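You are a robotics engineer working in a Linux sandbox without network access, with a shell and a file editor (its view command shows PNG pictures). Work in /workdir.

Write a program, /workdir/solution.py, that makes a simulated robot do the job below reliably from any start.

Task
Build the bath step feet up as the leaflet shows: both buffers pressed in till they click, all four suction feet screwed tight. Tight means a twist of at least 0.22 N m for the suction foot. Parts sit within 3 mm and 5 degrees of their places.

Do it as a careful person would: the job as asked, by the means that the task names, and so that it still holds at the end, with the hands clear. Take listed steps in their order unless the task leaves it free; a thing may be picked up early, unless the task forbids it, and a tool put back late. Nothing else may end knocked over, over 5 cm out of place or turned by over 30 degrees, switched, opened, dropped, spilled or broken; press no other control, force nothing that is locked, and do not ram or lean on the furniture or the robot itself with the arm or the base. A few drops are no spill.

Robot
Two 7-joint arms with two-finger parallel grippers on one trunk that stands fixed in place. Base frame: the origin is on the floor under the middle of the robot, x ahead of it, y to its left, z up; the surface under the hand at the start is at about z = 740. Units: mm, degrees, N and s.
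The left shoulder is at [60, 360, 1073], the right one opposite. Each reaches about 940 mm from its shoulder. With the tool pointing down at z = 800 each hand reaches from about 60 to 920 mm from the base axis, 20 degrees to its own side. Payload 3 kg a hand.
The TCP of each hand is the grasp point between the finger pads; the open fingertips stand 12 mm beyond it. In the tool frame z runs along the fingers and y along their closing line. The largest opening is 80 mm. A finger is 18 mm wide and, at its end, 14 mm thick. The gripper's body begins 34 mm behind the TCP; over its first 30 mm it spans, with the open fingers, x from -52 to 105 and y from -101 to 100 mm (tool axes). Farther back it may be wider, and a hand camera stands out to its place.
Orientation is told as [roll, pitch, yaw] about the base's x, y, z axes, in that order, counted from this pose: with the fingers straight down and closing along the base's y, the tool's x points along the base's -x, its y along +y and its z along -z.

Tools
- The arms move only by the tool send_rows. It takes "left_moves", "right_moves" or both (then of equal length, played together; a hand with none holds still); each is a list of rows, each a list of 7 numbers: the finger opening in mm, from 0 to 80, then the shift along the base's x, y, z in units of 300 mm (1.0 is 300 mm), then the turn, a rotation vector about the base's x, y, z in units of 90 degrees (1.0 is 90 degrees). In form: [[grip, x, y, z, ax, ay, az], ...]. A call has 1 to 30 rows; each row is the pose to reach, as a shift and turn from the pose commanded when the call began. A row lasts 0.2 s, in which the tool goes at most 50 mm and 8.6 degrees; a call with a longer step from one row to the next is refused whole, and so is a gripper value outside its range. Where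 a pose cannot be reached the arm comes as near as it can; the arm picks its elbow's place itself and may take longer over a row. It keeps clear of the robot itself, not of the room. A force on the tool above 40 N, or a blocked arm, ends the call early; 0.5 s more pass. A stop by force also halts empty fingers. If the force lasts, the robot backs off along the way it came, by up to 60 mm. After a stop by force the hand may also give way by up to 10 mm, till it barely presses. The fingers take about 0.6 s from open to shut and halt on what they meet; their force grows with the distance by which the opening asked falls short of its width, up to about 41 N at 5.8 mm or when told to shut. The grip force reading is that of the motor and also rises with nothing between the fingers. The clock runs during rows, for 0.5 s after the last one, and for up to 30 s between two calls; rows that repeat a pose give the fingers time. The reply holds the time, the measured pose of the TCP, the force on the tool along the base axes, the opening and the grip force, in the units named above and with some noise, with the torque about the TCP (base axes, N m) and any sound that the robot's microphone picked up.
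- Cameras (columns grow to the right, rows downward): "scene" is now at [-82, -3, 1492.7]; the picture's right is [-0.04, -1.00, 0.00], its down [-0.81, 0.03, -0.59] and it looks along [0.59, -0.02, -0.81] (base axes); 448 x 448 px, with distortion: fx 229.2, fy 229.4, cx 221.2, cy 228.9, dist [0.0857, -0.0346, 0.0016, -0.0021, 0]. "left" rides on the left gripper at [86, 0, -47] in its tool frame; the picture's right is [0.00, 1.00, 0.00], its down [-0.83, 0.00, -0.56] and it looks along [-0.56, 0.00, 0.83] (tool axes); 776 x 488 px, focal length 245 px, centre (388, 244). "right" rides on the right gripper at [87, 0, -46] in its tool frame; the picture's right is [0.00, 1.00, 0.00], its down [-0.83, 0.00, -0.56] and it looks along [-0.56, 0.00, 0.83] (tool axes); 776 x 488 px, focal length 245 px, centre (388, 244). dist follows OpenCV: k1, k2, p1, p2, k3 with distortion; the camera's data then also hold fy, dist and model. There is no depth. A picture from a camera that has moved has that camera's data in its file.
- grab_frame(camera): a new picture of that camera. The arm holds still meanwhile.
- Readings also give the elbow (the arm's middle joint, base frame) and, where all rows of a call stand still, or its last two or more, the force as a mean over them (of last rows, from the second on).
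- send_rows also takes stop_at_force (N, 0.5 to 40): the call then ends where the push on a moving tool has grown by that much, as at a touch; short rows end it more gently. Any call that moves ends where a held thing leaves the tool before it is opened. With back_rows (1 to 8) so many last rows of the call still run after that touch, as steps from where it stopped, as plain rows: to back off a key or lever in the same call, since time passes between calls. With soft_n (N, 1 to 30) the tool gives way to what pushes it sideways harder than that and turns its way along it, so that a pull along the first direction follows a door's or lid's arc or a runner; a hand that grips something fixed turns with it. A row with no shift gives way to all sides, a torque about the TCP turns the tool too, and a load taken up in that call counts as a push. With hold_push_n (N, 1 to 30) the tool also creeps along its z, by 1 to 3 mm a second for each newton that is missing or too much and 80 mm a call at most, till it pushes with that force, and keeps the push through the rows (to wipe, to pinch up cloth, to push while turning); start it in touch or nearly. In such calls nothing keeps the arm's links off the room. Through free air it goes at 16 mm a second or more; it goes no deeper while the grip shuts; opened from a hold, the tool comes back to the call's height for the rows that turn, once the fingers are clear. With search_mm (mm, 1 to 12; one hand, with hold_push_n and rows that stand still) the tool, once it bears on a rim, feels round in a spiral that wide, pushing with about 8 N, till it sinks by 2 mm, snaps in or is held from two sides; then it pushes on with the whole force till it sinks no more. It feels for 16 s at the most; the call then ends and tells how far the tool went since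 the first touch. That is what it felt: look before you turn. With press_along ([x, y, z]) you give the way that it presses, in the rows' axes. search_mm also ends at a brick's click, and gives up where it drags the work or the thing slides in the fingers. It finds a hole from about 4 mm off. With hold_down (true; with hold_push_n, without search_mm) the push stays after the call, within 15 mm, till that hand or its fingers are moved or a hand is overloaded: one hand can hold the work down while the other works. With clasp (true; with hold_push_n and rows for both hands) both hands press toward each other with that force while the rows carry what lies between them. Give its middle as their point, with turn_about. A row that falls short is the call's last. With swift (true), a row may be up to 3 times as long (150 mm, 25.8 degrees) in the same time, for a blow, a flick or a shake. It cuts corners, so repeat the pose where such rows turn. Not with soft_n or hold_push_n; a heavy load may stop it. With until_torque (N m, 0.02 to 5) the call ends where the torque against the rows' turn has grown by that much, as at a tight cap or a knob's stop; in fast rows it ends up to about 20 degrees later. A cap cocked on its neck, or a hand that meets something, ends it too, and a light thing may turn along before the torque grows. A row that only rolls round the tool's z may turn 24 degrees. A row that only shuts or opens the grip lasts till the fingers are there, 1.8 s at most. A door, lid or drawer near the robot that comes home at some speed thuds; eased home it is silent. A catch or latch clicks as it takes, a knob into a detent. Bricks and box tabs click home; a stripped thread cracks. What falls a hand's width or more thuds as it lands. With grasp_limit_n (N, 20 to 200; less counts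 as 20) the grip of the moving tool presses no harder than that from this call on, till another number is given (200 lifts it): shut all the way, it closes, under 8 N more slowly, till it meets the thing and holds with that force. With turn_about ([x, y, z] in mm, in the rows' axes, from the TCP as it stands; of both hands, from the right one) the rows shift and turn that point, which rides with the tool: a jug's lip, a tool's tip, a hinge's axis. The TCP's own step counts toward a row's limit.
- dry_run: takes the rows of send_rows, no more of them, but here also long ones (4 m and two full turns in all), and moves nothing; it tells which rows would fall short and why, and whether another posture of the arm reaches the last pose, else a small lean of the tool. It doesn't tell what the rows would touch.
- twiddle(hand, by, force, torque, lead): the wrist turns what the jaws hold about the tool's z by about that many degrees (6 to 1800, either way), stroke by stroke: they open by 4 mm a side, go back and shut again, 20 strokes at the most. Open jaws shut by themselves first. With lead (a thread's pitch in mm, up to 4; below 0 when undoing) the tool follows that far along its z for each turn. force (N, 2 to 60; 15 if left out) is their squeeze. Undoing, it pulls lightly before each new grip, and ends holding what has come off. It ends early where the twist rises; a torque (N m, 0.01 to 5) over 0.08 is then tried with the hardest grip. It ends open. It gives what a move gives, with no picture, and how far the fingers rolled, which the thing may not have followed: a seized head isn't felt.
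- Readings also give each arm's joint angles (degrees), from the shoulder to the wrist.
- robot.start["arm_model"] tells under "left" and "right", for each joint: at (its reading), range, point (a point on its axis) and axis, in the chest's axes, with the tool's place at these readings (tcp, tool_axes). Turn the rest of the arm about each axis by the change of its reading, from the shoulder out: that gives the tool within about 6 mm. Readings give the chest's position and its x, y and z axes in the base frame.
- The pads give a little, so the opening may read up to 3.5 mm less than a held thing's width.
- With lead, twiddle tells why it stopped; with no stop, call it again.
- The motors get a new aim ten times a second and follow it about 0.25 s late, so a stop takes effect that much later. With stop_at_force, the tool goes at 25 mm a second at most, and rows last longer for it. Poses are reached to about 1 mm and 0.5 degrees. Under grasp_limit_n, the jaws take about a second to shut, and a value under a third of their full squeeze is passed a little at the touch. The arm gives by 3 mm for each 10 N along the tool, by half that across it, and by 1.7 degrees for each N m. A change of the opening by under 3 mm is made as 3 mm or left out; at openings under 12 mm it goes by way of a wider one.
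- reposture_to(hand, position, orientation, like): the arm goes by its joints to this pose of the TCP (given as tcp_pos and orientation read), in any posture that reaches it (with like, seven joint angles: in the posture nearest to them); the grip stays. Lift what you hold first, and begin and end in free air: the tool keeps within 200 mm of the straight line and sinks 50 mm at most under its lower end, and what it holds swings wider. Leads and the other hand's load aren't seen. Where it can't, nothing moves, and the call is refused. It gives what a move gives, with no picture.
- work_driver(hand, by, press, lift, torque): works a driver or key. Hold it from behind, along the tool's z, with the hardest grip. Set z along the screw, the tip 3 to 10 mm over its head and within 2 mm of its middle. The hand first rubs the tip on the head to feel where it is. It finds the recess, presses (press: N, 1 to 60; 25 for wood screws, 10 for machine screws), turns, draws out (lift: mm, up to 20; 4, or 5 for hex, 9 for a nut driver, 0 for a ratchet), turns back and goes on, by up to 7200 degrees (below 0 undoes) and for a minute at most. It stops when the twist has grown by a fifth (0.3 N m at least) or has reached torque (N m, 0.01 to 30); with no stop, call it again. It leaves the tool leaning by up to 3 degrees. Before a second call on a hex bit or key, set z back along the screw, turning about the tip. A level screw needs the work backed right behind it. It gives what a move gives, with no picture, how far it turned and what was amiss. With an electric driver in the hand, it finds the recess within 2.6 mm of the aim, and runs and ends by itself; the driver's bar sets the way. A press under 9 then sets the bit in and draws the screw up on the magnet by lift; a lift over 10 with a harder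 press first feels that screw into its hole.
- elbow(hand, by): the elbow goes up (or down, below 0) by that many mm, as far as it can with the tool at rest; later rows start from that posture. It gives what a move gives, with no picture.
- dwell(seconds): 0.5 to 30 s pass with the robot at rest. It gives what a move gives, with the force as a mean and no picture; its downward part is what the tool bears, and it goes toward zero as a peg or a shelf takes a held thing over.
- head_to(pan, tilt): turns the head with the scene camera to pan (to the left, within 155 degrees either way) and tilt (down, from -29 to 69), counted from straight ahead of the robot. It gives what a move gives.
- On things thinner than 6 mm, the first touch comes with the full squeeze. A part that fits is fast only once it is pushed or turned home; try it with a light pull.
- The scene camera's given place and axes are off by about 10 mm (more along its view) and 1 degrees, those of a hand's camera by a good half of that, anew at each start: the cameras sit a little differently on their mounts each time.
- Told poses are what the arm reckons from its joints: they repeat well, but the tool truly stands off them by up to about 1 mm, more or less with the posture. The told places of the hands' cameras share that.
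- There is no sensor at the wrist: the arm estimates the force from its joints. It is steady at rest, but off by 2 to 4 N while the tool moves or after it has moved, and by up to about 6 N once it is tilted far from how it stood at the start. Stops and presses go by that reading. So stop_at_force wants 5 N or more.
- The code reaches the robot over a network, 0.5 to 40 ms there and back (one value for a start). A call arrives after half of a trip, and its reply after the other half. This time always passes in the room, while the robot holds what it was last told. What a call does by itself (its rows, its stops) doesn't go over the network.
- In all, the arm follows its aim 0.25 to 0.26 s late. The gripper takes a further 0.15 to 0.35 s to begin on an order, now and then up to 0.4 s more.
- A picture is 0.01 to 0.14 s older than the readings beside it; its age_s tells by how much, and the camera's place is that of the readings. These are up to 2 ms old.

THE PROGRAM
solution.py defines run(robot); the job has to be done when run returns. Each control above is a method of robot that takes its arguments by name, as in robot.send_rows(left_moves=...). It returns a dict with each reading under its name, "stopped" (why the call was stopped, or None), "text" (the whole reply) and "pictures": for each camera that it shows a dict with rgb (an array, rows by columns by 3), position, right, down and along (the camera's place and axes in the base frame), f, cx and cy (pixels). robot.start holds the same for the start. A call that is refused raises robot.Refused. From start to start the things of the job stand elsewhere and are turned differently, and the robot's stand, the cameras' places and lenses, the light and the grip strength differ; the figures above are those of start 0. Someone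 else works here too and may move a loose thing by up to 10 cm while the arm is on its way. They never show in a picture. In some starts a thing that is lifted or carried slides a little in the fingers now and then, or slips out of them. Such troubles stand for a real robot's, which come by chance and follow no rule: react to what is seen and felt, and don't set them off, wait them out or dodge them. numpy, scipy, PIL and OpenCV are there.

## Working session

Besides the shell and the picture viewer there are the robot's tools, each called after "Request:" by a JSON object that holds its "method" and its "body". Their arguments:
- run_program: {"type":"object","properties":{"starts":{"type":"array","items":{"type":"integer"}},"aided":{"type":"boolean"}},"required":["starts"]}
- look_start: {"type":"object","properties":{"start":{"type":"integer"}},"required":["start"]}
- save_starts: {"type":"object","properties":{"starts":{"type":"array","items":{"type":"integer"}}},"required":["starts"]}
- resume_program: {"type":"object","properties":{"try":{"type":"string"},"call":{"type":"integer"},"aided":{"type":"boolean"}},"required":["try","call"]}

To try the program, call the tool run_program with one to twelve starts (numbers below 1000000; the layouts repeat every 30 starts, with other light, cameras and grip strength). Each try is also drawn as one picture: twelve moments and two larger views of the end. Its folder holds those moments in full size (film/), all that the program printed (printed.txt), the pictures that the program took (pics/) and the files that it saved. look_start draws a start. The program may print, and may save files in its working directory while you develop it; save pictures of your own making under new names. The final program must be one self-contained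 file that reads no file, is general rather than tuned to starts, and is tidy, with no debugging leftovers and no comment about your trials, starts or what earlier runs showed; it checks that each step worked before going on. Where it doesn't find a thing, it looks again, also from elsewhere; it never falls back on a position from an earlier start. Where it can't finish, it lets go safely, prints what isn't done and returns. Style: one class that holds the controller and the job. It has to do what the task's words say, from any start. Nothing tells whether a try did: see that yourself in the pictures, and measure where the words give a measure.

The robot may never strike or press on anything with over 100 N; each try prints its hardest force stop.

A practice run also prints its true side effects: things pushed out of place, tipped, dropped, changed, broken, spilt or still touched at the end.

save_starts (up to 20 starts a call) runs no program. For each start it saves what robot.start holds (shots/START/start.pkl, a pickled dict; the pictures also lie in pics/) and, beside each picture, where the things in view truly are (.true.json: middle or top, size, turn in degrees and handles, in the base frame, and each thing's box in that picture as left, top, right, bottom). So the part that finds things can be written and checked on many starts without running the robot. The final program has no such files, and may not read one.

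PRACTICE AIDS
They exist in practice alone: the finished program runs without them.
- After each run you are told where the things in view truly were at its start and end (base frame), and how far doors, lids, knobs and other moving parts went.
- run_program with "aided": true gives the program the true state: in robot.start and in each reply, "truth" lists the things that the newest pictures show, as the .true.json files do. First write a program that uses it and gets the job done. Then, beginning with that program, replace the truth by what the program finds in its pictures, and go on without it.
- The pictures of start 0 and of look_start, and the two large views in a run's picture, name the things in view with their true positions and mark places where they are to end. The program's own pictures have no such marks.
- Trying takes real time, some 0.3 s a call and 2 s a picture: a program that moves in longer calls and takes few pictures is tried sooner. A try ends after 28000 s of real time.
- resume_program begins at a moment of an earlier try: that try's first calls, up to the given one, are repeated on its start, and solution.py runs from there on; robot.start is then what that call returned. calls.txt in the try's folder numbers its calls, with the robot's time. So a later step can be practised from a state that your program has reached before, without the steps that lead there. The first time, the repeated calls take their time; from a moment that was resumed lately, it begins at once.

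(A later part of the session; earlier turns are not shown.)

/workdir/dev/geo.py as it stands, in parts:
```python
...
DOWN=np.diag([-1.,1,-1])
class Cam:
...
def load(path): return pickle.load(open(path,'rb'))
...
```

```bash
cd /workdir; cat runs/$(ls runs | tail -1)/printed.txt | sed -e "s/'size': [^]]*\], //; s/ right t [0-9.]* / /; s/'name': 'suction foot', //" | cut -c1-200
```

```text
shut f0 [479.9, -420.3, 766.0] [0.0, -0.1, 0.0] F [0.1, -0.1, 1.5] T [-0.04, -0.14, 0.26] open 30.4 41.1 
over [627.6, -160.3, 886.8] [-0.1, -0.1, 90.1] F [-0.1, 0.6, -1.1] T [-0.05, 0.02, 0.11] open 30.4 41.1 
search [627.9, -161.7, 873.3] [-0.2, -0.5, 90.3] F [1.9, 2.7, 1.0] T [-0.08, 0.14, 0.14] open 30.4 41.0 STOP
    ['the right tool went since the first touch: [-0.2, -0.9, 0.0]', 'stopped in row 5 (right hand): it sank and bears again, or is held from two sides']
{'centre': [627.0, -161.0, 876.0], 'yaw': 1.0, 'tilt': 0, 'foot_top_z': [860.0, 893.0]}
turn [628.1, -161.7, 873.1] [-0.1, 0.0, 0.0] F [-2.2, -2.8, 1.3] T [-0.07, -0.13, 0.02] open 30.4 41.2 
turn [628.1, -161.8, 872.8] [0.0, 0.2, -89.8] F [-2.5, -2.7, 1.8] T [-0.01, -0.13, 0.02] open 30.4 41.3 
shut [628.1, -160.1, 872.3] [-0.2, 0.3, 89.9] F [-2.0, -0.7, -0.9] T [-0.07, -0.18, 0.03] open 30.4 41.0 
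turn [629.4, -161.8, 872.1] [-0.1, 0.2, -0.2] F [1.6, -1.8, 0.9] T [-0.05, 0.08, 0.05] open 30.4 41.3 
turn [628.1, -162.9, 871.8] [0.0, 0.4, -90.5] F [-0.8, -6.5, 2.0] T [-0.06, -0.09, 0.03] open 30.4 41.4 
shut [627.7, -160.1, 871.8] [-0.1, 0.2, 90.2] F [-1.7, 0.0, 0.9] T [0.02, -0.13, 0.0] open 30.4 41.1 
turn [629.4, -161.6, 871.9] [0.1, 0.1, -0.3] F [1.4, -3.2, 1.3] T [0.27, -0.03, 0.21] open 30.4 41.0 
turn [628.2, -163.2, 871.4] [0.1, 0.2, -90.3] F [-1.1, -6.1, 2.4] T [0.03, 0.06, 0.07] open 30.4 41.2 
shut [627.8, -160.6, 871.1] [0.2, 0.0, 90.2] F [0.2, -0.7, 0.3] T [0.01, 0.02, 0.03] open 30.4 40.7 
turn [628.7, -161.6, 870.7] [0.2, 0.2, -0.3] F [0.5, -3.2, 1.9] T [0.34, 0.06, 0.09] open 30.4 40.8 
turn [628.0, -162.2, 870.4] [0.2, 0.2, -90.4] F [-2.9, -4.6, 4.2] T [0.01, -0.16, 0.05] open 30.4 41.2 
shut [627.9, -160.3, 870.8] [0.1, 0.1, 89.9] F [0.1, -0.1, 0.9] T [-0.01, 0.1, -0.04] open 30.4 41.0 
turn [629.0, -161.4, 870.6] [0.1, 0.1, -0.3] F [1.6, -3.6, 2.9] T [0.35, 0.07, -0.02] open 30.4 40.8 
turn [628.0, -162.5, 870.3] [0.0, 0.3, -90.3] F [-5.1, -4.5, 3.4] T [-0.07, -0.31, 0.07] open 30.4 41.5 
shut [627.6, -160.1, 870.2] [-0.2, 0.4, 90.1] F [-0.8, -0.1, 0.2] T [0.05, -0.09, 0.02] open 30.4 41.1 
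{'centre': [627.0, -160.0, 873.0], 'yaw': 180.0, 'tilt': 0, 'foot_top_z': [856.0, 890.0]}
turn [628.5, -162.4, 869.8] [0.0, 0.3, -60.4] F [1.5, -3.7, 0.7] T [0.02, -0.03, 0.13] open 30.4 41.2 
shut [627.8, -160.4, 869.6] [-0.2, 0.1, 89.9] F [0.4, 0.3, 1.6] T [-0.08, -0.09, 0.01] open 30.4 40.5 
a5 [627.9, -160.4, 869.6] [-0.2, 0.1, 85.3] F [0.5, 0.0, 1.2] T [-0.01, -0.05, 0.22] open 30.4 41.0 
a10 [628.0, -160.4, 869.6] [-0.2, 0.1, 80.2] F [-0.1, -0.6, 0.8] T [-0.14, -0.05, 0.12] open 30.4 40.8 
a15 [628.0, -160.5, 869.5] [-0.2, 0.1, 75.4] F [0.1, 0.8, 0.5] T [-0.14, 0.04, 0.24] open 30.4 40.8 
a20 [628.1, -160.5, 869.5] [-0.2, 0.1, 70.5] F [0.2, -1.3, -0.1] T [0.01, 0.14, 0.37] open 30.4 41.6 
{'centre': [627.0, -160.0, 873.0], 'yaw': 9.0, 'tilt': 0, 'foot_top_z': [856.0, 889.0]}
a25 [628.1, -160.5, 869.5] [-0.2, 0.1, 65.4] F [-1.3, 1.1, -0.3] T [-0.12, -0.12, 0.38] open 30.4 40.9 
a30 [628.3, -160.3, 869.5] [-0.1, 0.1, 60.6] F [0.9, -0.1, 0.2] T [-0.2, -0.02, 0.39] open 30.4 40.9 
a35 [628.3, -160.6, 869.5] [-0.1, 0.1, 55.6] F [-1.5, -0.5, 0.5] T [-0.15, -0.15, 0.3] open 30.2 41.2 
a40 [628.4, -160.5, 869.5] [0.0, 0.1, 50.3] F [0.0, -0.1, -0.7] T [-0.06, -0.14, -0.01] open 30.0 39.1 
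{'centre': [627.0, -160.0, 873.0], 'yaw': 1.0, 'tilt': 0, 'foot_top_z': [856.0, 889.0]}
a45 [627.8, -161.1, 869.3] [0.0, 0.1, 45.9] F [-0.5, -3.4, 0.5] T [0.1, -0.03, 0.51] open 29.7 38.2 
a50 [628.6, -160.6, 869.4] [0.0, 0.1, 40.9] F [2.4, -1.2, -0.5] T [-0.03, -0.05, 0.68] open 30.0 38.8 
a55 [628.3, -160.9, 869.4] [0.0, 0.0, 36.1] F [2.2, -1.3, 0.5] T [0.01, -0.14, 0.58] open 30.2 40.7 
a60 [628.3, -161.0, 869.4] [0.0, 0.0, 30.6] F [-1.1, -2.6, -1.0] T [0.17, -0.17, 0.38] open 30.4 41.3 
{'centre': [627.0, -160.0, 873.0], 'yaw': 1.0, 'tilt': 0, 'foot_top_z': [856.0, 889.0]}
a65 [628.4, -161.0, 869.4] [0.0, 0.0, 25.4] F [1.9, -2.5, -0.9] T [0.02, -0.15, 0.27] open 30.2 40.5 
a70 [628.0, -161.1, 869.5] [0.0, 0.0, 20.1] F [-0.8, -2.9, 0.5] T [0.01, -0.19, 0.15] open 30.0 39.3 
a75 [628.8, -160.9, 869.7] [0.0, -0.1, 15.7] F [4.8, -1.5, -0.7] T [-0.01, 0.0, 0.6] open 29.7 37.8 
a80 [628.0, -161.1, 869.5] [0.0, -0.1, 11.3] F [0.9, -4.1, -0.3] T [0.05, -0.11, 0.72] open 30.0 38.7 
{'centre': [627.0, -160.0, 873.0], 'yaw': 1.0, 'tilt': 0, 'foot_top_z': [856.0, 889.0]}
a85 [628.3, -161.2, 869.5] [0.0, -0.1, 5.9] F [2.1, -4.2, -1.0] T [0.03, -0.07, 0.5] open 30.2 40.6 
a90 [627.8, -161.2, 869.5] [0.1, 0.0, 0.5] F [-0.2, -5.2, 0.7] T [0.17, -0.04, 0.35] open 30.4 40.3 
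a95 [628.3, -161.2, 869.5] [0.0, 0.0, -4.6] F [2.0, -2.9, -0.1] T [-0.18, -0.11, 0.29] open 30.2 40.8 
a100 [627.7, -161.2, 869.5] [0.1, 0.0, -10.1] F [0.0, -4.7, -0.4] T [0.05, 0.01, 0.12] open 30.0 38.9 
{'centre': [627.0, -160.0, 873.0], 'yaw': 1.0, 'tilt': 0, 'foot_top_z': [856.0, 889.0]}
a105 [628.2, -161.3, 869.5] [0.1, 0.0, -14.2] F [0.4, -3.2, 0.1] T [-0.17, -0.05, 0.56] open 29.7 37.9 
a110 [627.8, -161.2, 869.5] [0.1, 0.0, -18.9] F [-0.1, -4.1, 0.6] T [-0.02, -0.11, 0.72] open 30.0 38.9 
a115 [627.8, -161.2, 869.5] [0.1, 0.1, -23.9] F [0.0, -4.3, 0.6] T [0.14, 0.08, 0.63] open 30.2 40.3 
a120 [627.7, -161.1, 869.5] [0.1, 0.1, -29.3] F [-0.6, -5.2, 0.1] T [0.17, -0.07, 0.46] open 30.4 41.4 
{'centre': [627.0, -160.0, 873.0], 'yaw': 1.0, 'tilt': 0, 'foot_top_z': [856.0, 889.0]}
a125 [627.5, -160.6, 869.6] [0.1, 0.2, -34.5] F [-0.7, -4.1, 0.0] T [0.18, -0.13, 0.33] open 30.2 40.2 
a130 [627.2, -160.3, 869.6] [0.2, 0.2, -39.9] F [-0.1, 0.3, 0.1] T [0.06, -0.05, 0.09] open 30.0 38.8 
a135 [627.9, -160.9, 869.6] [0.1, 0.2, -44.2] F [1.3, -2.2, -0.3] T [0.2, 0.02, 0.44] open 29.7 37.7 
shut f1 [479.7, -335.3, 783.8] [-0.1, 0.2, -0.1] F [-0.1, -0.2, 0.3] T [0.0, 0.01, 0.06] open 47.3 40.1 
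over [491.4, -160.0, 905.0] [-0.1, 0.2, 89.8] F [0.6, 0.6, -0.9] T [0.03, 0.04, 0.16] open 47.3 41.0 
search [491.7, -161.9, 891.4] [-0.1, -0.1, 89.6] F [-1.7, -2.1, 0.5] T [0.04, -0.16, 0.17] open 47.3 40.7 STOP
    ['the right tool went since the first touch: [0.0, -1.6, 0.0]', 'stopped in row 5 (right hand): it sank and bears again, or is held from two sides']
{'centre': [491.0, -161.0, 876.0], 'yaw': 0.0, 'tilt': 0, 'foot_top_z': [860.0, 893.0]}
turn [491.4, -161.4, 891.1] [0.0, -0.1, 0.3] F [-6.6, -5.7, 3.9] T [0.04, -0.23, 0.1] open 47.3 40.7 
turn [491.7, -161.0, 890.6] [0.0, 0.0, -89.9] F [-3.5, -6.8, 4.3] T [0.08, -0.3, 0.13] open 47.3 40.8 
shut [492.0, -159.4, 890.5] [0.0, 0.1, 90.0] F [-1.4, -0.1, -0.2] T [0.04, -0.17, 0.06] open 47.3 40.4 
turn [493.5, -161.0, 890.0] [0.1, 0.0, -0.2] F [1.9, -6.6, 2.8] T [-0.16, 0.03, 0.13] open 47.3 40.7 
turn [491.8, -161.6, 889.8] [0.1, 0.0, -90.2] F [-3.4, -8.8, 4.3] T [0.2, -0.15, 0.01] open 47.3 40.4 
shut [492.2, -159.4, 889.8] [0.0, 0.0, 90.2] F [-0.3, -0.3, 0.2] T [0.07, -0.07, 0.05] open 47.3 41.0 
turn [493.0, -160.1, 889.5] [0.1, 0.0, -0.2] F [3.3, -3.3, 1.4] T [-0.08, 0.1, 0.14] open 47.3 40.8 
turn [492.3, -161.0, 889.2] [0.1, 0.1, -90.3] F [-2.3, -7.4, 4.3] T [0.13, 0.07, 0.03] open 47.3 41.1 
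shut [492.2, -159.2, 889.4] [-0.2, -0.1, 90.1] F [-0.9, -1.2, 1.2] T [0.18, 0.05, -0.04] open 47.3 41.1 
turn [493.1, -160.0, 889.0] [-0.1, -0.2, -0.2] F [2.0, -1.8, 1.8] T [-0.22, 0.13, 0.11] open 47.3 40.6 
turn [492.0, -160.8, 888.6] [-0.1, -0.1, -90.4] F [-2.8, -4.6, 3.6] T [-0.05, -0.07, 0.06] open 47.3 40.3 
shut [492.1, -159.3, 888.9] [-0.1, 0.0, 90.3] F [0.5, -0.6, -0.5] T [0.25, 0.01, -0.07] open 47.3 40.7 
turn [492.9, -159.9, 888.4] [0.0, -0.1, -0.2] F [1.5, -4.2, 1.6] T [-0.04, -0.09, 0.0] open 47.3 41.0 
turn [492.1, -160.6, 888.1] [0.0, 0.1, -90.2] F [-2.1, -6.1, 3.5] T [-0.01, 0.0, -0.08] open 47.3 41.1 
shut [492.0, -158.9, 888.2] [0.0, 0.1, 90.1] F [-0.4, -1.5, -0.4] T [0.06, -0.13, 0.01] open 47.3 40.4 
{'centre': [492.0, -159.0, 873.0], 'yaw': 177.0, 'tilt': 0, 'foot_top_z': [856.0, 890.0]}
turn [492.2, -160.6, 887.6] [0.2, 0.0, -60.0] F [-0.7, -2.7, -2.1] T [0.14, -0.11, 0.23] open 47.3 41.3 
shut [492.1, -158.9, 887.9] [-0.2, 0.1, 90.2] F [-0.3, -0.7, 0.0] T [-0.02, 0.01, 0.06] open 47.2 41.2 
a5 [492.2, -158.9, 887.9] [-0.2, 0.1, 85.5] F [0.2, -0.1, -1.8] T [-0.15, 0.06, 0.12] open 47.2 40.6 
a10 [492.2, -159.1, 887.6] [-0.2, 0.1, 80.3] F [0.1, 0.5, -0.4] T [-0.07, 0.06, 0.22] open 47.2 40.9 
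a15 [492.3, -159.1, 887.6] [-0.1, 0.1, 75.6] F [0.6, -0.1, -0.3] T [0.04, 0.02, 0.19] open 47.2 40.5 
a20 [492.3, -159.1, 887.6] [-0.1, 0.1, 70.6] F [-0.1, -0.7, -0.1] T [0.04, -0.12, 0.26] open 47.2 40.6 
{'centre': [492.0, -159.0, 873.0], 'yaw': 7.0, 'tilt': 0, 'foot_top_z': [856.0, 889.0]}
a25 [492.4, -159.1, 887.6] [-0.1, 0.1, 65.8] F [0.8, -1.1, -0.9] T [0.1, 0.0, 0.25] open 47.2 41.0 
a30 [492.4, -158.7, 887.6] [-0.1, 0.1, 62.0] F [0.2, 1.0, -0.1] T [-0.03, 0.09, 1.02] open 47.0 40.7 
a35 [492.4, -158.9, 887.6] [-0.1, 0.1, 56.8] F [-0.2, -0.4, 0.0] T [-0.03, -0.1, 0.99] open 47.5 41.0 
a40 [492.4, -158.9, 887.6] [-0.2, 0.1, 52.3] F [1.6, 2.0, 0.2] T [0.1, -0.06, 1.14] open 47.5 40.5 
{'centre': [491.0, -159.0, 873.0], 'yaw': 0.0, 'tilt': 0, 'foot_top_z': [856.0, 889.0]}
a45 [492.2, -159.2, 887.5] [-0.2, 0.1, 47.2] F [-0.2, -1.1, -1.3] T [0.0, 0.01, 1.22] open 47.3 40.9 
a50 [492.7, -158.8, 887.6] [-0.2, 0.1, 42.0] F [1.0, -1.6, 0.4] T [-0.01, -0.03, 1.1] open 47.3 41.0 
a55 [492.5, -159.1, 887.6] [-0.2, 0.0, 36.7] F [2.4, -2.0, -0.3] T [0.09, -0.14, 1.01] open 47.5 40.9 
a60 [492.9, -159.1, 887.6] [-0.2, 0.0, 32.3] F [2.9, -2.6, -0.9] T [0.21, 0.01, 1.18] open 47.5 41.2 
{'centre': [491.0, -159.0, 873.0], 'yaw': 0.0, 'tilt': 0, 'foot_top_z': [856.0, 889.0]}
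a65 [492.7, -159.3, 887.6] [-0.3, 0.0, 26.9] F [0.1, -1.2, 0.0] T [0.18, -0.1, 1.14] open 47.2 40.4 
a70 [492.8, -159.4, 887.6] [-0.3, 0.0, 22.0] F [0.2, -0.2, -1.0] T [-0.08, -0.04, 1.09] open 47.3 41.2 
a75 [492.6, -159.5, 887.6] [-0.3, 0.0, 16.9] F [0.5, -4.7, -0.4] T [0.2, 0.08, 1.06] open 47.0 40.6 
a80 [492.9, -159.6, 887.6] [0.0, -0.1, 11.8] F [1.9, -0.9, -0.8] T [0.14, -0.06, 0.99] open 47.5 41.5 
{'centre': [491.0, -159.0, 873.0], 'yaw': 0.0, 'tilt': 0, 'foot_top_z': [856.0, 889.0]}
a85 [492.2, -159.6, 887.6] [0.0, -0.1, 7.3] F [0.3, -4.8, 1.9] T [0.16, -0.15, 1.23] open 47.5 41.1 
a90 [492.6, -159.6, 887.6] [0.0, -0.1, 2.0] F [0.6, -5.3, -0.1] T [0.22, 0.0, 1.1] open 47.3 41.1 
a95 [492.5, -159.7, 887.6] [0.0, -0.1, -3.4] F [2.9, -1.6, 0.0] T [-0.06, 0.13, 1.05] open 47.3 41.2 
a100 [493.0, -159.8, 887.5] [0.0, -0.1, -8.3] F [0.5, -4.6, 0.7] T [0.03, -0.06, 0.91] open 47.5 40.9 
{'centre': [491.0, -159.0, 873.0], 'yaw': 0.0, 'tilt': 0, 'foot_top_z': [856.0, 889.0]}
a105 [492.6, -159.9, 887.5] [0.0, 0.0, -12.8] F [1.2, -4.7, 0.6] T [-0.04, -0.22, 1.1] open 47.5 41.2 
a110 [492.4, -159.8, 887.3] [0.0, 0.0, -18.0] F [-0.6, -6.6, 0.9] T [0.31, -0.13, 1.17] open 47.2 40.5 
a115 [492.4, -159.8, 887.2] [0.0, 0.1, -22.9] F [0.6, -5.2, 0.5] T [0.13, 0.06, 1.26] open 47.3 41.5 
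a120 [492.2, -159.8, 887.2] [-0.1, 0.1, -28.3] F [0.6, -4.4, 1.0] T [0.03, 0.11, 0.98] open 47.0 40.2 
{'centre': [491.0, -159.0, 873.0], 'yaw': 0.0, 'tilt': 0, 'foot_top_z': [856.0, 889.0]}
a125 [492.0, -159.7, 887.2] [-0.1, 0.2, -33.2] F [0.8, -4.0, 1.6] T [0.19, 0.04, 1.07] open 47.5 41.0 
a130 [491.4, -159.3, 887.5] [-0.1, 0.2, -37.6] F [-0.4, -3.3, 1.7] T [0.04, -0.04, 1.18] open 47.5 40.8 
a135 [491.8, -159.8, 887.5] [-0.1, -0.1, -43.0] F [1.1, -5.3, 1.2] T [0.09, 0.12, 1.04] open 47.3 40.7 
```

```bash
cd /workdir/dev
python3 - <<'EOF'
from geo import *
import glob
np.set_printoptions(precision=2,suppress=True,linewidth=200)
for f in sorted(glob.glob('../runs/004_start0/[rl][01]*.pkl'))[:24]:
    p=load(f); h='left' if '/l' in f[-9:] else 'right'; r=p['reading']
    R=Rot.from_euler('xyz',r[h+'_orientation'],degrees=True).as_matrix()@DOWN
    c=Cam(p)
    print(f[-7:-4],r[h+'_tcp_pos'],r[h+'_orientation'],R.T@(p['position']-np.array(r[h+'_tcp_pos'])),Rot.from_matrix(R.T@c.R0).as_rotvec(degrees=True))
EOF
```

```text
l00 [590.4, 299.1, 950.1] [0.1, 29.9, 0.1] [ 85.73  -0.83 -47.37] [-26.79 -26.8   87.04]
l01 [600.1, 199.3, 900.4] [0.1, 14.9, 0.1] [ 85.78  -0.69 -47.03] [-26.77 -26.85  87.09]
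l02 [590.0, 99.6, 950.4] [-0.1, 30.0, 0.1] [ 85.57  -0.59 -47.01] [-26.81 -26.8   87.06]
l03 [589.6, -45.4, 950.3] [-0.1, 30.0, 0.1] [ 85.46  -0.59 -47.42] [-26.76 -26.81  87.06]
l04 [559.6, -45.7, 930.3] [0.1, 0.2, -0.1] [ 85.86  -0.77 -47.1 ] [-26.8  -26.78  87.02]
l05 [560.4, 45.1, 950.2] [-0.3, 29.9, -60.2] [ 84.95  -0.39 -47.7 ] [-26.72 -26.85  87.01]
l06 [560.2, 44.7, 949.7] [0.0, 30.0, 60.0] [ 86.46  -0.49 -46.85] [-26.73 -26.8   87.02]
l07 [559.6, -45.3, 929.7] [0.0, 0.3, 90.1] [ 86.65  -0.55 -47.05] [-26.85 -26.75  87.03]
l08 [559.9, -45.7, 930.2] [0.0, 0.0, 0.1] [ 85.5   -0.85 -47.2 ] [-26.84 -26.8   87.08]
l09 [560.2, -45.4, 929.9] [-0.1, -0.1, -90.0] [ 85.02   0.22 -47.35] [-26.78 -26.79  87.  ]
l10 [559.7, 199.8, 930.2] [-0.1, -0.1, 0.1] [ 85.32  -0.83 -47.25] [-26.71 -26.82  87.07]
r00 [589.7, -300.5, 949.8] [0.0, 30.2, 0.3] [ 87.79   0.07 -47.26] [-26.78 -26.79  87.08]
r01 [599.5, -249.8, 900.0] [0.3, 15.1, 0.1] [ 87.59  -0.22 -47.84] [-26.73 -26.78  87.01]
r02 [589.5, -160.1, 949.8] [-0.1, 30.0, -0.2] [ 88.    -0.17 -47.23] [-26.82 -26.81  87.04]
r03 [590.0, -45.1, 949.8] [0.0, 30.0, -0.2] [ 87.82  -0.08 -47.1 ] [-26.77 -26.89  87.01]
r04 [560.5, -45.0, 930.0] [0.2, -0.1, -0.1] [ 87.52  -0.29 -47.65] [-26.81 -26.85  86.98]
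r05 [560.0, -45.2, 949.9] [0.0, 30.0, -59.8] [ 87.48  -0.37 -47.41] [-26.81 -26.88  87.05]
r06 [559.9, -45.2, 950.0] [0.2, 30.1, 60.1] [ 87.98   0.06 -47.02] [-26.8  -26.81  87.03]
r07 [559.9, -45.5, 930.1] [-0.2, -0.1, 90.0] [ 87.22   0.23 -47.55] [-26.74 -26.77  87.1 ]
r08 [559.9, -45.2, 930.1] [0.2, -0.2, 0.2] [ 87.04  -0.03 -47.6 ] [-26.74 -26.8   87.05]
r09 [560.1, -45.5, 930.0] [-0.1, 0.2, -89.9] [ 86.97  -0.43 -47.3 ] [-26.8  -26.84  87.01]
r10 [560.2, -45.2, 929.4] [-0.1, -0.1, 0.1] [ 87.62  -0.33 -47.55] [-26.78 -26.76  87.07]
r11 [557.8, -88.3, 830.0] [-0.1, -0.1, 0.0] [ 87.22  -0.08 -47.35] [-26.77 -26.75  86.99]
r12 [520.0, -87.8, 829.7] [-0.1, -0.1, 0.0] [ 87.22  -0.28 -47.65] [-26.81 -26.77  87.  ]
```

```bash
cd /workdir; ls; ls dev runs; cat dev/base.py dev/exp_common.py dev/geo.py dev/fit.py
```

```text
dev
pics
runs
shots
solution.py
start0
dev:
base.py
cal_l.npy
cal_r.npy
exp_common.py
fit.py
geo.py
m1.py
m2.py
m3.py
mont.py
up.py

runs:
002_start1
003_start1
004_start0
005_start0
006_start1
007_start1
008_start1
009_start1
010_start1
011_start1
012_start0
013_start0
014_start0
import numpy as np, cv2, pickle
from scipy.spatial.transform import Rotation as Rot

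DOWN = np.diag([-1.0, 1.0, -1.0])
def rot(rpy):
    return Rot.from_euler('xyz', rpy, degrees=True)

class Base:
    def __init__(self, robot):
        self.robot = robot
        self.last = dict(robot.start)
        self.pos = {h: np.array(self.last[h + '_tcp_pos'], float) for h in ('left', 'right')}
        self.rot = {h: rot(self.last[h + '_orientation']) for h in ('left', 'right')}
        self.grip = {h: 80.0 if self.last[h + '_opening'] > 78 else 0.0 for h in ('left', 'right')}
        self.n = 0
    def note(self, r, h, tag=''):
        self.last.update(r)
        print(tag, h, 't', r.get('clock'), r.get(h + '_tcp_pos'), r.get(h + '_orientation'), 'F', r.get(h + '_ft_force'), 'T', r.get(h + '_wrist_torque'),
              'open', r.get(h + '_opening'), r.get(h + '_grip_force'), 'STOP' if r.get('stopped') else '')
        extra = [l for l in r['text'].split('\n') if "joints allow" not in l and not l.startswith(("stops so far", "clock", 'left_', 'right_', 'chest', 'head pan'))]
        if extra: print('   ', [e[:e.find('; the commanded')] if '; the commanded' in e else e for e in extra])
        return r
    def sync(self, h):
        self.pos[h] = np.array(self.last[h + '_tcp_pos'], float)
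        self.rot[h] = rot(self.last[h + '_orientation'])
    def move(self, h, pos=None, rpy=None, grip=None, step=40, hold=0, astep=8.0, tag='move', **kw):
        pos = self.pos[h] if pos is None else np.array(pos, float)
        R = self.rot[h] if rpy is None else rot(rpy)
        if grip is not None: self.grip[h] = grip
        d = pos - self.pos[h]
        rv = (R * self.rot[h].inv()).as_rotvec(degrees=True)
        n = int(max(1, np.ceil(np.linalg.norm(d) / step), np.ceil(np.linalg.norm(rv) / astep)))
        rows = [[float(self.grip[h])] + list(d * k / n / 300) + list(rv * k / n / 90) for k in range(1, n + 1)]
        rows += [rows[-1]] * hold
        r = self.robot.send_rows(**{h + '_moves': [[float(v) for v in row] for row in rows]}, **kw)
        self.note(r, h, tag) if tag != 'move' or r['stopped'] or 'heard' in r['text'] else self.last.update(r)
        self.pos[h], self.rot[h] = pos, R
        if r['stopped'] or 'hold_push_n' in kw or 'soft_n' in kw: self.sync(h)
        return r
    def snap(self, cam, name):
        r = self.robot.grab_frame(camera=cam)
        p = r['pictures'][cam]
        d = dict(p); d['reading'] = {k: v for k, v in self.last.items() if k not in ('pictures', 'arm_model')}
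        if 'truth' in r: d['truth'] = r['truth']
        pickle.dump(d, open(name + '.pkl', 'wb'))
        cv2.imwrite(name + '.png', p['rgb'][..., ::-1])
        self.truth = r.get('truth')
        return p

def near(b, name, p):
    c = [x for x in b.truth if x['name'] == name]
    return min(c, key=lambda x: np.linalg.norm(np.array(x['centre'][:2]) - p[:2]))

def pick(b, h, name, p, z, yaw, grip, tag, up=940):
    b.move(h,[*p,up],[0,0,yaw],grip=grip)
    for i in range(3):
        b.move(h,[*p,max(z+45,840)],hold=1)
        b.snap(h,tag+'_hover')
        t=near(b,name,np.array(p)); q=t['centre'][:2]
        if np.linalg.norm(np.array(q)-p)<1: break
        print('MOVED',t); p=q
        b.move(h,b.pos[h]*[1,1,0]+[0,0,up]); b.move(h,[*p,up])
    r=b.move(h,[*p,z],hold=1,step=5,stop_at_force=10)
    b.move(h,grip=0,hold=1,tag='shut '+tag)
    b.move(h,[*p,up],hold=1)
    b.snap(h,tag+'_held')

def push(b,h,s,z0,z1,dz=6,lim=30):
    z=z0
    while True:
        z=max(z-dz,z1-16)
        b.move(h,[*s,z],step=4,hold=2,tag='z%d'%z)
        if b.last[h+'_ft_force'][2]>lim or b.last[h+'_tcp_pos'][2]<z1 or z<=z1-16: break
    b.move(h,[*s,b.last[h+'_tcp_pos'][2]],hold=1)
import pickle, numpy as np, cv2
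from scipy.spatial.transform import Rotation as Rot
from scipy.optimize import least_squares
from scipy import ndimage as ndi
DOWN=np.diag([-1.,1,-1])
class Cam:
    def __init__(s,p,corr=None):
        s.p=p; s.rgb=p['rgb']
        R=np.array([p['right'],p['down'],p['along']],float).T
        u,_,vt=np.linalg.svd(R); s.R0=u@vt; s.t0=np.array(p['position'],float)
        s.set(corr)
    def set(s,c=None):
        c=np.zeros(10) if c is None else np.r_[c,np.zeros(10-len(c))]
        s.t=s.t0+s.R0@c[:3]; s.R=s.R0@Rot.from_rotvec(c[3:6],degrees=True).as_matrix()
        s.f=s.p['f']*(1+c[6]/100); s.cx=s.p['cx']+c[7]; s.cy=s.p['cy']+c[8]; s.k=c[9]/100
        return s
    def proj(s,P):
        q=(np.asarray(P,float)-s.t)@s.R
        x=q[...,0]/q[...,2]; y=q[...,1]/q[...,2]; d=1+s.k*(x*x+y*y)
        return np.stack([s.cx+s.f*x*d,s.cy+s.f*y*d],-1)
    def ray(s,uv):
        uv=np.asarray(uv,float)
        return np.stack([(uv[...,0]-s.cx)/s.f,(uv[...,1]-s.cy)/s.f,np.ones(uv.shape[:-1])],-1)@s.R.T
    def onz(s,uv,z):
        d=s.ray(uv); return s.t+d*((z-s.t[2])/d[...,2:3])
    def ortho(s,z,x0,x1,y0,y1,res=4):
        xs=np.arange(x1,x0,-1/res); ys=np.arange(y1,y0,-1/res)
        X,Y=np.meshgrid(xs,ys,indexing='ij')
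        uv=s.proj(np.stack([X,Y,np.full_like(X,z)],-1)).astype(np.float32)
        return cv2.remap(s.rgb,uv[...,0],uv[...,1],cv2.INTER_CUBIC)
def load(path): return pickle.load(open(path,'rb'))
def tri(cams,uvs):
    A=np.zeros((3,3));b=np.zeros(3)
    for c,uv in zip(cams,uvs):
        d=c.ray(uv); d/=np.linalg.norm(d); M=np.eye(3)-np.outer(d,d); A+=M; b+=M@c.t
    return np.linalg.solve(A,b)
from geo import *
def circle(c,r,n=32):
    a=np.linspace(0,2*np.pi,n,endpoint=False)
    u=np.stack([np.cos(a),np.sin(a),0*a],1); t=np.stack([-np.sin(a),np.cos(a),0*a],1)
    return np.asarray(c,float)+r*u, t, u
def line(a,b,out,n=12):
    a=np.asarray(a,float);b=np.asarray(b,float)
    s=np.linspace(0.05,0.95,n)[:,None]; t=(b-a)/np.linalg.norm(b-a)
    return a+s*(b-a), np.tile(t,(n,1)), np.tile(out,(n,1)).astype(float)
def silh(cam,c,r,z0,z1,n=10):
    d=cam.t[:2]-np.asarray(c[:2]); L=np.linalg.norm(d); d=d/L
    ca=min(r/L,0.99); sa=np.sqrt(1-ca*ca); out=[]
    for sg in (1,-1):
        u=ca*d+sg*sa*np.array([-d[1],d[0]]); p=np.asarray(c[:2])+r*u
        out.append(line([*p,z0],[*p,z1],[*u,0],n))
    return tuple(np.vstack(x) for x in zip(*out))
def fingermask(shape):
    m=np.ones(shape[:2],np.uint8)
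    cv2.fillPoly(m,[np.array([(30,488),(225,312),(295,312),(295,400),(240,410),(215,488)]),np.array([(746,488),(560,312),(492,312),(492,400),(540,410),(570,488)])],0)
    return m
def edges(cam,P,T,U,w,pol=0):
    if not hasattr(cam,'img'):
        cam.img=cv2.GaussianBlur(cam.rgb.astype(np.float32),(0,0),0.6); cam.mask=fingermask(cam.rgb.shape)
    uv=cam.proj(P); t=cam.proj(P+0.1*T)-uv; n=np.stack([t[:,1],-t[:,0]],1); n/=np.linalg.norm(n,axis=1,keepdims=True)+1e-9
    n*=np.sign(np.sum(n*(cam.proj(P+0.1*U)-uv),1))[:,None]
    s=np.arange(-w-1,w+1.01,0.25)
    X=(uv[:,None,:]+s[None,:,None]*n[:,None,:]).astype(np.float32)
    prof=cv2.remap(cam.img,X[...,0],X[...,1],cv2.INTER_CUBIC)
    g=(prof[:,4:]-prof[:,:-4]); s=s[2:-2]
    m=np.linalg.norm(g,axis=2)
    if pol: m=m*(np.sign(g.sum(2))==pol)
    k=np.argmax(m*np.exp(-0.5*(s/(1.2*w))**2),1); i=np.arange(len(P))
    k=np.clip(k,2,len(s)-3)
    for _ in range(3):
        k=np.clip(k+np.argmax(np.stack([m[i,k-1],m[i,k],m[i,k+1]]),0)-1,2,len(s)-3)
    a,b,c=m[i,k-2],m[i,k],m[i,k+2]
    off=s[k]+0.5*np.clip(0.5*(a-c)/np.minimum(a-2*b+c,-1e-6),-1,1)
    H,W=cam.mask.shape
    depth=((P-cam.t)@cam.R)[:,2]
    ok=(uv[:,0]>w+2)&(uv[:,0]<W-w-3)&(uv[:,1]>w+2)&(uv[:,1]<H-w-3)&(depth>20)
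    ok&=cam.mask[np.clip(uv[:,1].astype(int),0,H-1),np.clip(uv[:,0].astype(int),0,W-1)]>0
    ok&=(b>6)&(k>2)&(k<len(s)-3)
    return uv+off[:,None]*n,n,ok*np.minimum(b/25,1)
def fit(cams,model,x0,ws=(6,4,3,2,1.5),prior=None,verbose=False):
    x=np.array(x0,float)
    for w in ws:
        obs=[[edges(c,*cv[:3],w,cv[3] if len(cv)>3 else 0) for cv in model(x,c,i)] for i,c in enumerate(cams)]
        obs=[tuple(np.concatenate(z) for z in zip(*o)) for o in obs]
        def res(x):
            out=[]
            for i,(c,(tg,n,wt)) in enumerate(zip(cams,obs)):
                P=np.vstack([cv[0] for cv in model(x,c,i)]); k=wt>0
                out.append(wt[k]*np.sum(n[k]*(c.proj(P[k])-tg[k]),1))
            if prior: out.append(prior(x))
            return np.concatenate(out)
        r=least_squares(res,x,loss='cauchy',f_scale=w/5,max_nfev=8,x_scale='jac'); x=r.x
        if verbose: print(w,len(r.fun),np.median(np.abs(r.fun)).round(3))
    return x
def draw(cam,curves,s=2):
    im=cv2.resize(cam.rgb[...,::-1],None,fx=s,fy=s,interpolation=cv2.INTER_CUBIC)
    for cv in curves:
        for u,v in cam.proj(cv[0]):
            if abs(u)<2000 and abs(v)<2000: cv2.circle(im,(int(round((u+.5)*s-.5)),int(round((v+.5)*s-.5))),1,(0,0,255),-1)
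    return im
```

View /workdir/start0/pics/000_scene.png

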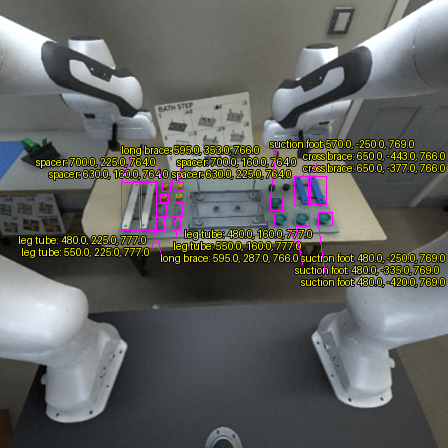

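```bash
cd /workdir; cat dev/m1.py | head -80; ls runs/004_start0 runs/005_start0 runs/014_start0 runs/010_start1 shots/3 shots/3/pics; cat dev/mont.py dev/up.py
```

```text
from fit import *
np.set_printoptions(precision=2,suppress=True,linewidth=200)
d='../runs/004_start0/'
def parts(g):
    cv=[]
    for x,y in [(630,160),(630,225),(700,160),(700,225)]: cv+=[(*circle([x,y,776],g[0],16),1)]
    for x,y in [(480,160),(480,225),(550,160),(550,225)]: cv+=[(*circle([x,y,802],g[1],16),1)]
    for x,y in [(480,-250),(480,-335),(480,-420),(570,-250)]: cv+=[circle([x,y,g[3]],g[2],32)]
    for y in (287,353):
        for s in (-1,1): cv+=[(*circle([595+s*g[5],y,770],g[4],16),1)]
    for y in (-377,-443):
        for s in (-1,1): cv+=[(*circle([650+s*g[6],y,770],g[4],16),1)]
    return cv
for names in (['r00','r01','r02','r03','r04','r05','r06','r18','r19','r15','r14','r20'],['l00','l01','l02','l03','l04','l05','l06','l10']):
    cams=[Cam(load(d+n+'.pkl')) for n in names]
    def model(x,c,i):
        c.set(x[:10]); return parts(x[10:])
    x0=np.r_[np.zeros(10),4.8,4.8,25,785,4.8,118,70]
    x=fit(cams,model,x0,ws=(8,6),prior=lambda x:np.r_[x[6:10]*30,(x[10:]-x0[10:])*10],verbose=True)
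    x=fit(cams,model,x,ws=(4,3,2,1.5),verbose=True)
    print(x)
    np.save('cal_%s.npy'%names[0][0],x[:10])
    cv2.imwrite('../pics/%s.png'%names[0][0],draw(cams[3],model(x,cams[3],3)))
runs/004_start0:
calls.txt
film
film.png
g00.pkl
g00.png
g10.pkl
g10.png
g28.pkl
g28.png
g40.pkl
g40.png
g60.pkl
g60.png
l00.pkl
l00.png
l01.pkl
l01.png
l02.pkl
l02.png
l03.pkl
l03.png
l04.pkl
l04.png
l05.pkl
l05.png
l06.pkl
l06.png
l07.pkl
l07.png
l08.pkl
l08.png
l09.pkl
l09.png
l10.pkl
l10.png
pics
printed.txt
r00.pkl
r00.png
r01.pkl
r01.png
r02.pkl
r02.png
r03.pkl
r03.png
r04.pkl
r04.png
r05.pkl
r05.png
r06.pkl
r06.png
r07.pkl
r07.png
r08.pkl
r08.png
r09.pkl
r09.png
r10.pkl
r10.png
r11.pkl
r11.png
r12.pkl
r12.png
r13.pkl
r13.png
r14.pkl
r14.png
r15.pkl
r15.png
r16.pkl
r16.png
r17.pkl
r17.png
r18.pkl
r18.png
r19.pkl
r19.png
r20.pkl
r20.png
r21.pkl
r21.png
solution.py

runs/005_start0:
b0_done.pkl
b0_done.png
b0_held.pkl
b0_held.png
b0_in.pkl
b0_in.png
b0_open.pkl
b0_open.png
b0_over.pkl
b0_over.png
b1_done.pkl
b1_done.png
b1_held.pkl
b1_held.png
b1_in.pkl
b1_in.png
b1_open.pkl
b1_open.png
b1_over.pkl
b1_over.png
calls.txt
film
film.png
pics
printed.txt
solution.py
t0_done.pkl
t0_done.png
t0_held.pkl
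t0_held.png
t0_in.pkl
t0_in.png
t0_open.pkl
t0_open.png
t0_over.pkl
t0_over.png
t1_done.pkl
t1_done.png
t1_held.pkl
t1_held.png
t1_in.pkl
t1_in.png
t1_open.pkl
t1_open.png
t1_over.pkl
t1_over.png

runs/010_start1:
calls.txt
film
film.png
l0_done.pkl
l0_done.png
l0_held.pkl
l0_held.png
l0_hover.pkl
l0_hover.png
l0_in.pkl
l0_in.png
l0_over.pkl
l0_over.png
l1_done.pkl
l1_done.png
l1_held.pkl
l1_held.png
l1_hover.pkl
l1_hover.png
l1_in.pkl
l1_in.png
l1_over.pkl
l1_over.png
pics
printed.txt
solution.py
t0_done.pkl
t0_done.png
t0_in.pkl
t0_in.png
t0_over.pkl
t0_over.png
t0_tilt.pkl
t0_tilt.png
t1_done.pkl
t1_done.png
t1_held.pkl
t1_held.png
t1_hover.pkl
t1_hover.png
t1_in.pkl
t1_in.png
t1_over.pkl
t1_over.png
t1_tilt.pkl
t1_tilt.png
t2_done.pkl
t2_done.png
t2_held.pkl
t2_held.png
t2_hover.pkl
t2_hover.png
t2_in.pkl
t2_in.png
t2_over.pkl
t2_over.png
t2_tilt.pkl
t2_tilt.png
t3_done.pkl
t3_done.png
t3_held.pkl
t3_held.png
t3_hover.pkl
t3_hover.png
t3_in.pkl
t3_in.png
t3_over.pkl
t3_over.png
t3_tilt.pkl
t3_tilt.png

runs/014_start0:
calls.txt
f0_held.pkl
f0_held.png
f0_hover.pkl
f0_hover.png
f0_touch.pkl
f0_touch.png
f1_held.pkl
f1_held.png
f1_hover.pkl
f1_hover.png
f1_touch.pkl
f1_touch.png
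film
film.png
pics
printed.txt
solution.py
x.pkl
x.png

shots/3:
pics
start.pkl

shots/3/pics:
000_left.json
000_left.png
000_left.true.json
000_right.json
000_right.png
000_right.true.json
000_scene.json
000_scene.png
000_scene.true.json
import sys, cv2, numpy as np, os
out=sys.argv[1]; cols=int(sys.argv[2]); s=float(sys.argv[3]); fs=sys.argv[4:]
ims=[]
for f in fs:
    im=cv2.imread(f); im=cv2.resize(im,None,fx=s,fy=s,interpolation=cv2.INTER_AREA if s<1 else cv2.INTER_CUBIC)
    cv2.putText(im,os.path.basename(f)[:-4],(3,14),0,0.5,(0,255,255),1); ims.append(im)
H=max(i.shape[0] for i in ims); W=max(i.shape[1] for i in ims)
ims=[cv2.copyMakeBorder(i,0,H-i.shape[0],0,W-i.shape[1],0) for i in ims]
while len(ims)%cols: ims.append(np.zeros_like(ims[0]))
cv2.imwrite(out,np.vstack([np.hstack(ims[i:i+cols]) for i in range(0,len(ims),cols)]))
import sys, cv2
im=cv2.imread(sys.argv[1]); s=float(sys.argv[3]) if len(sys.argv)>3 else 2
if len(sys.argv)>4 and sys.argv[4]!='-':
    a,b,c,d=map(int,sys.argv[4].split(',')); im=im[b:d,a:c]
if len(sys.argv)>5: im=im[::-1,::-1]
cv2.imwrite(sys.argv[2],cv2.resize(im,None,fx=s,fy=s,interpolation=cv2.INTER_CUBIC))
```

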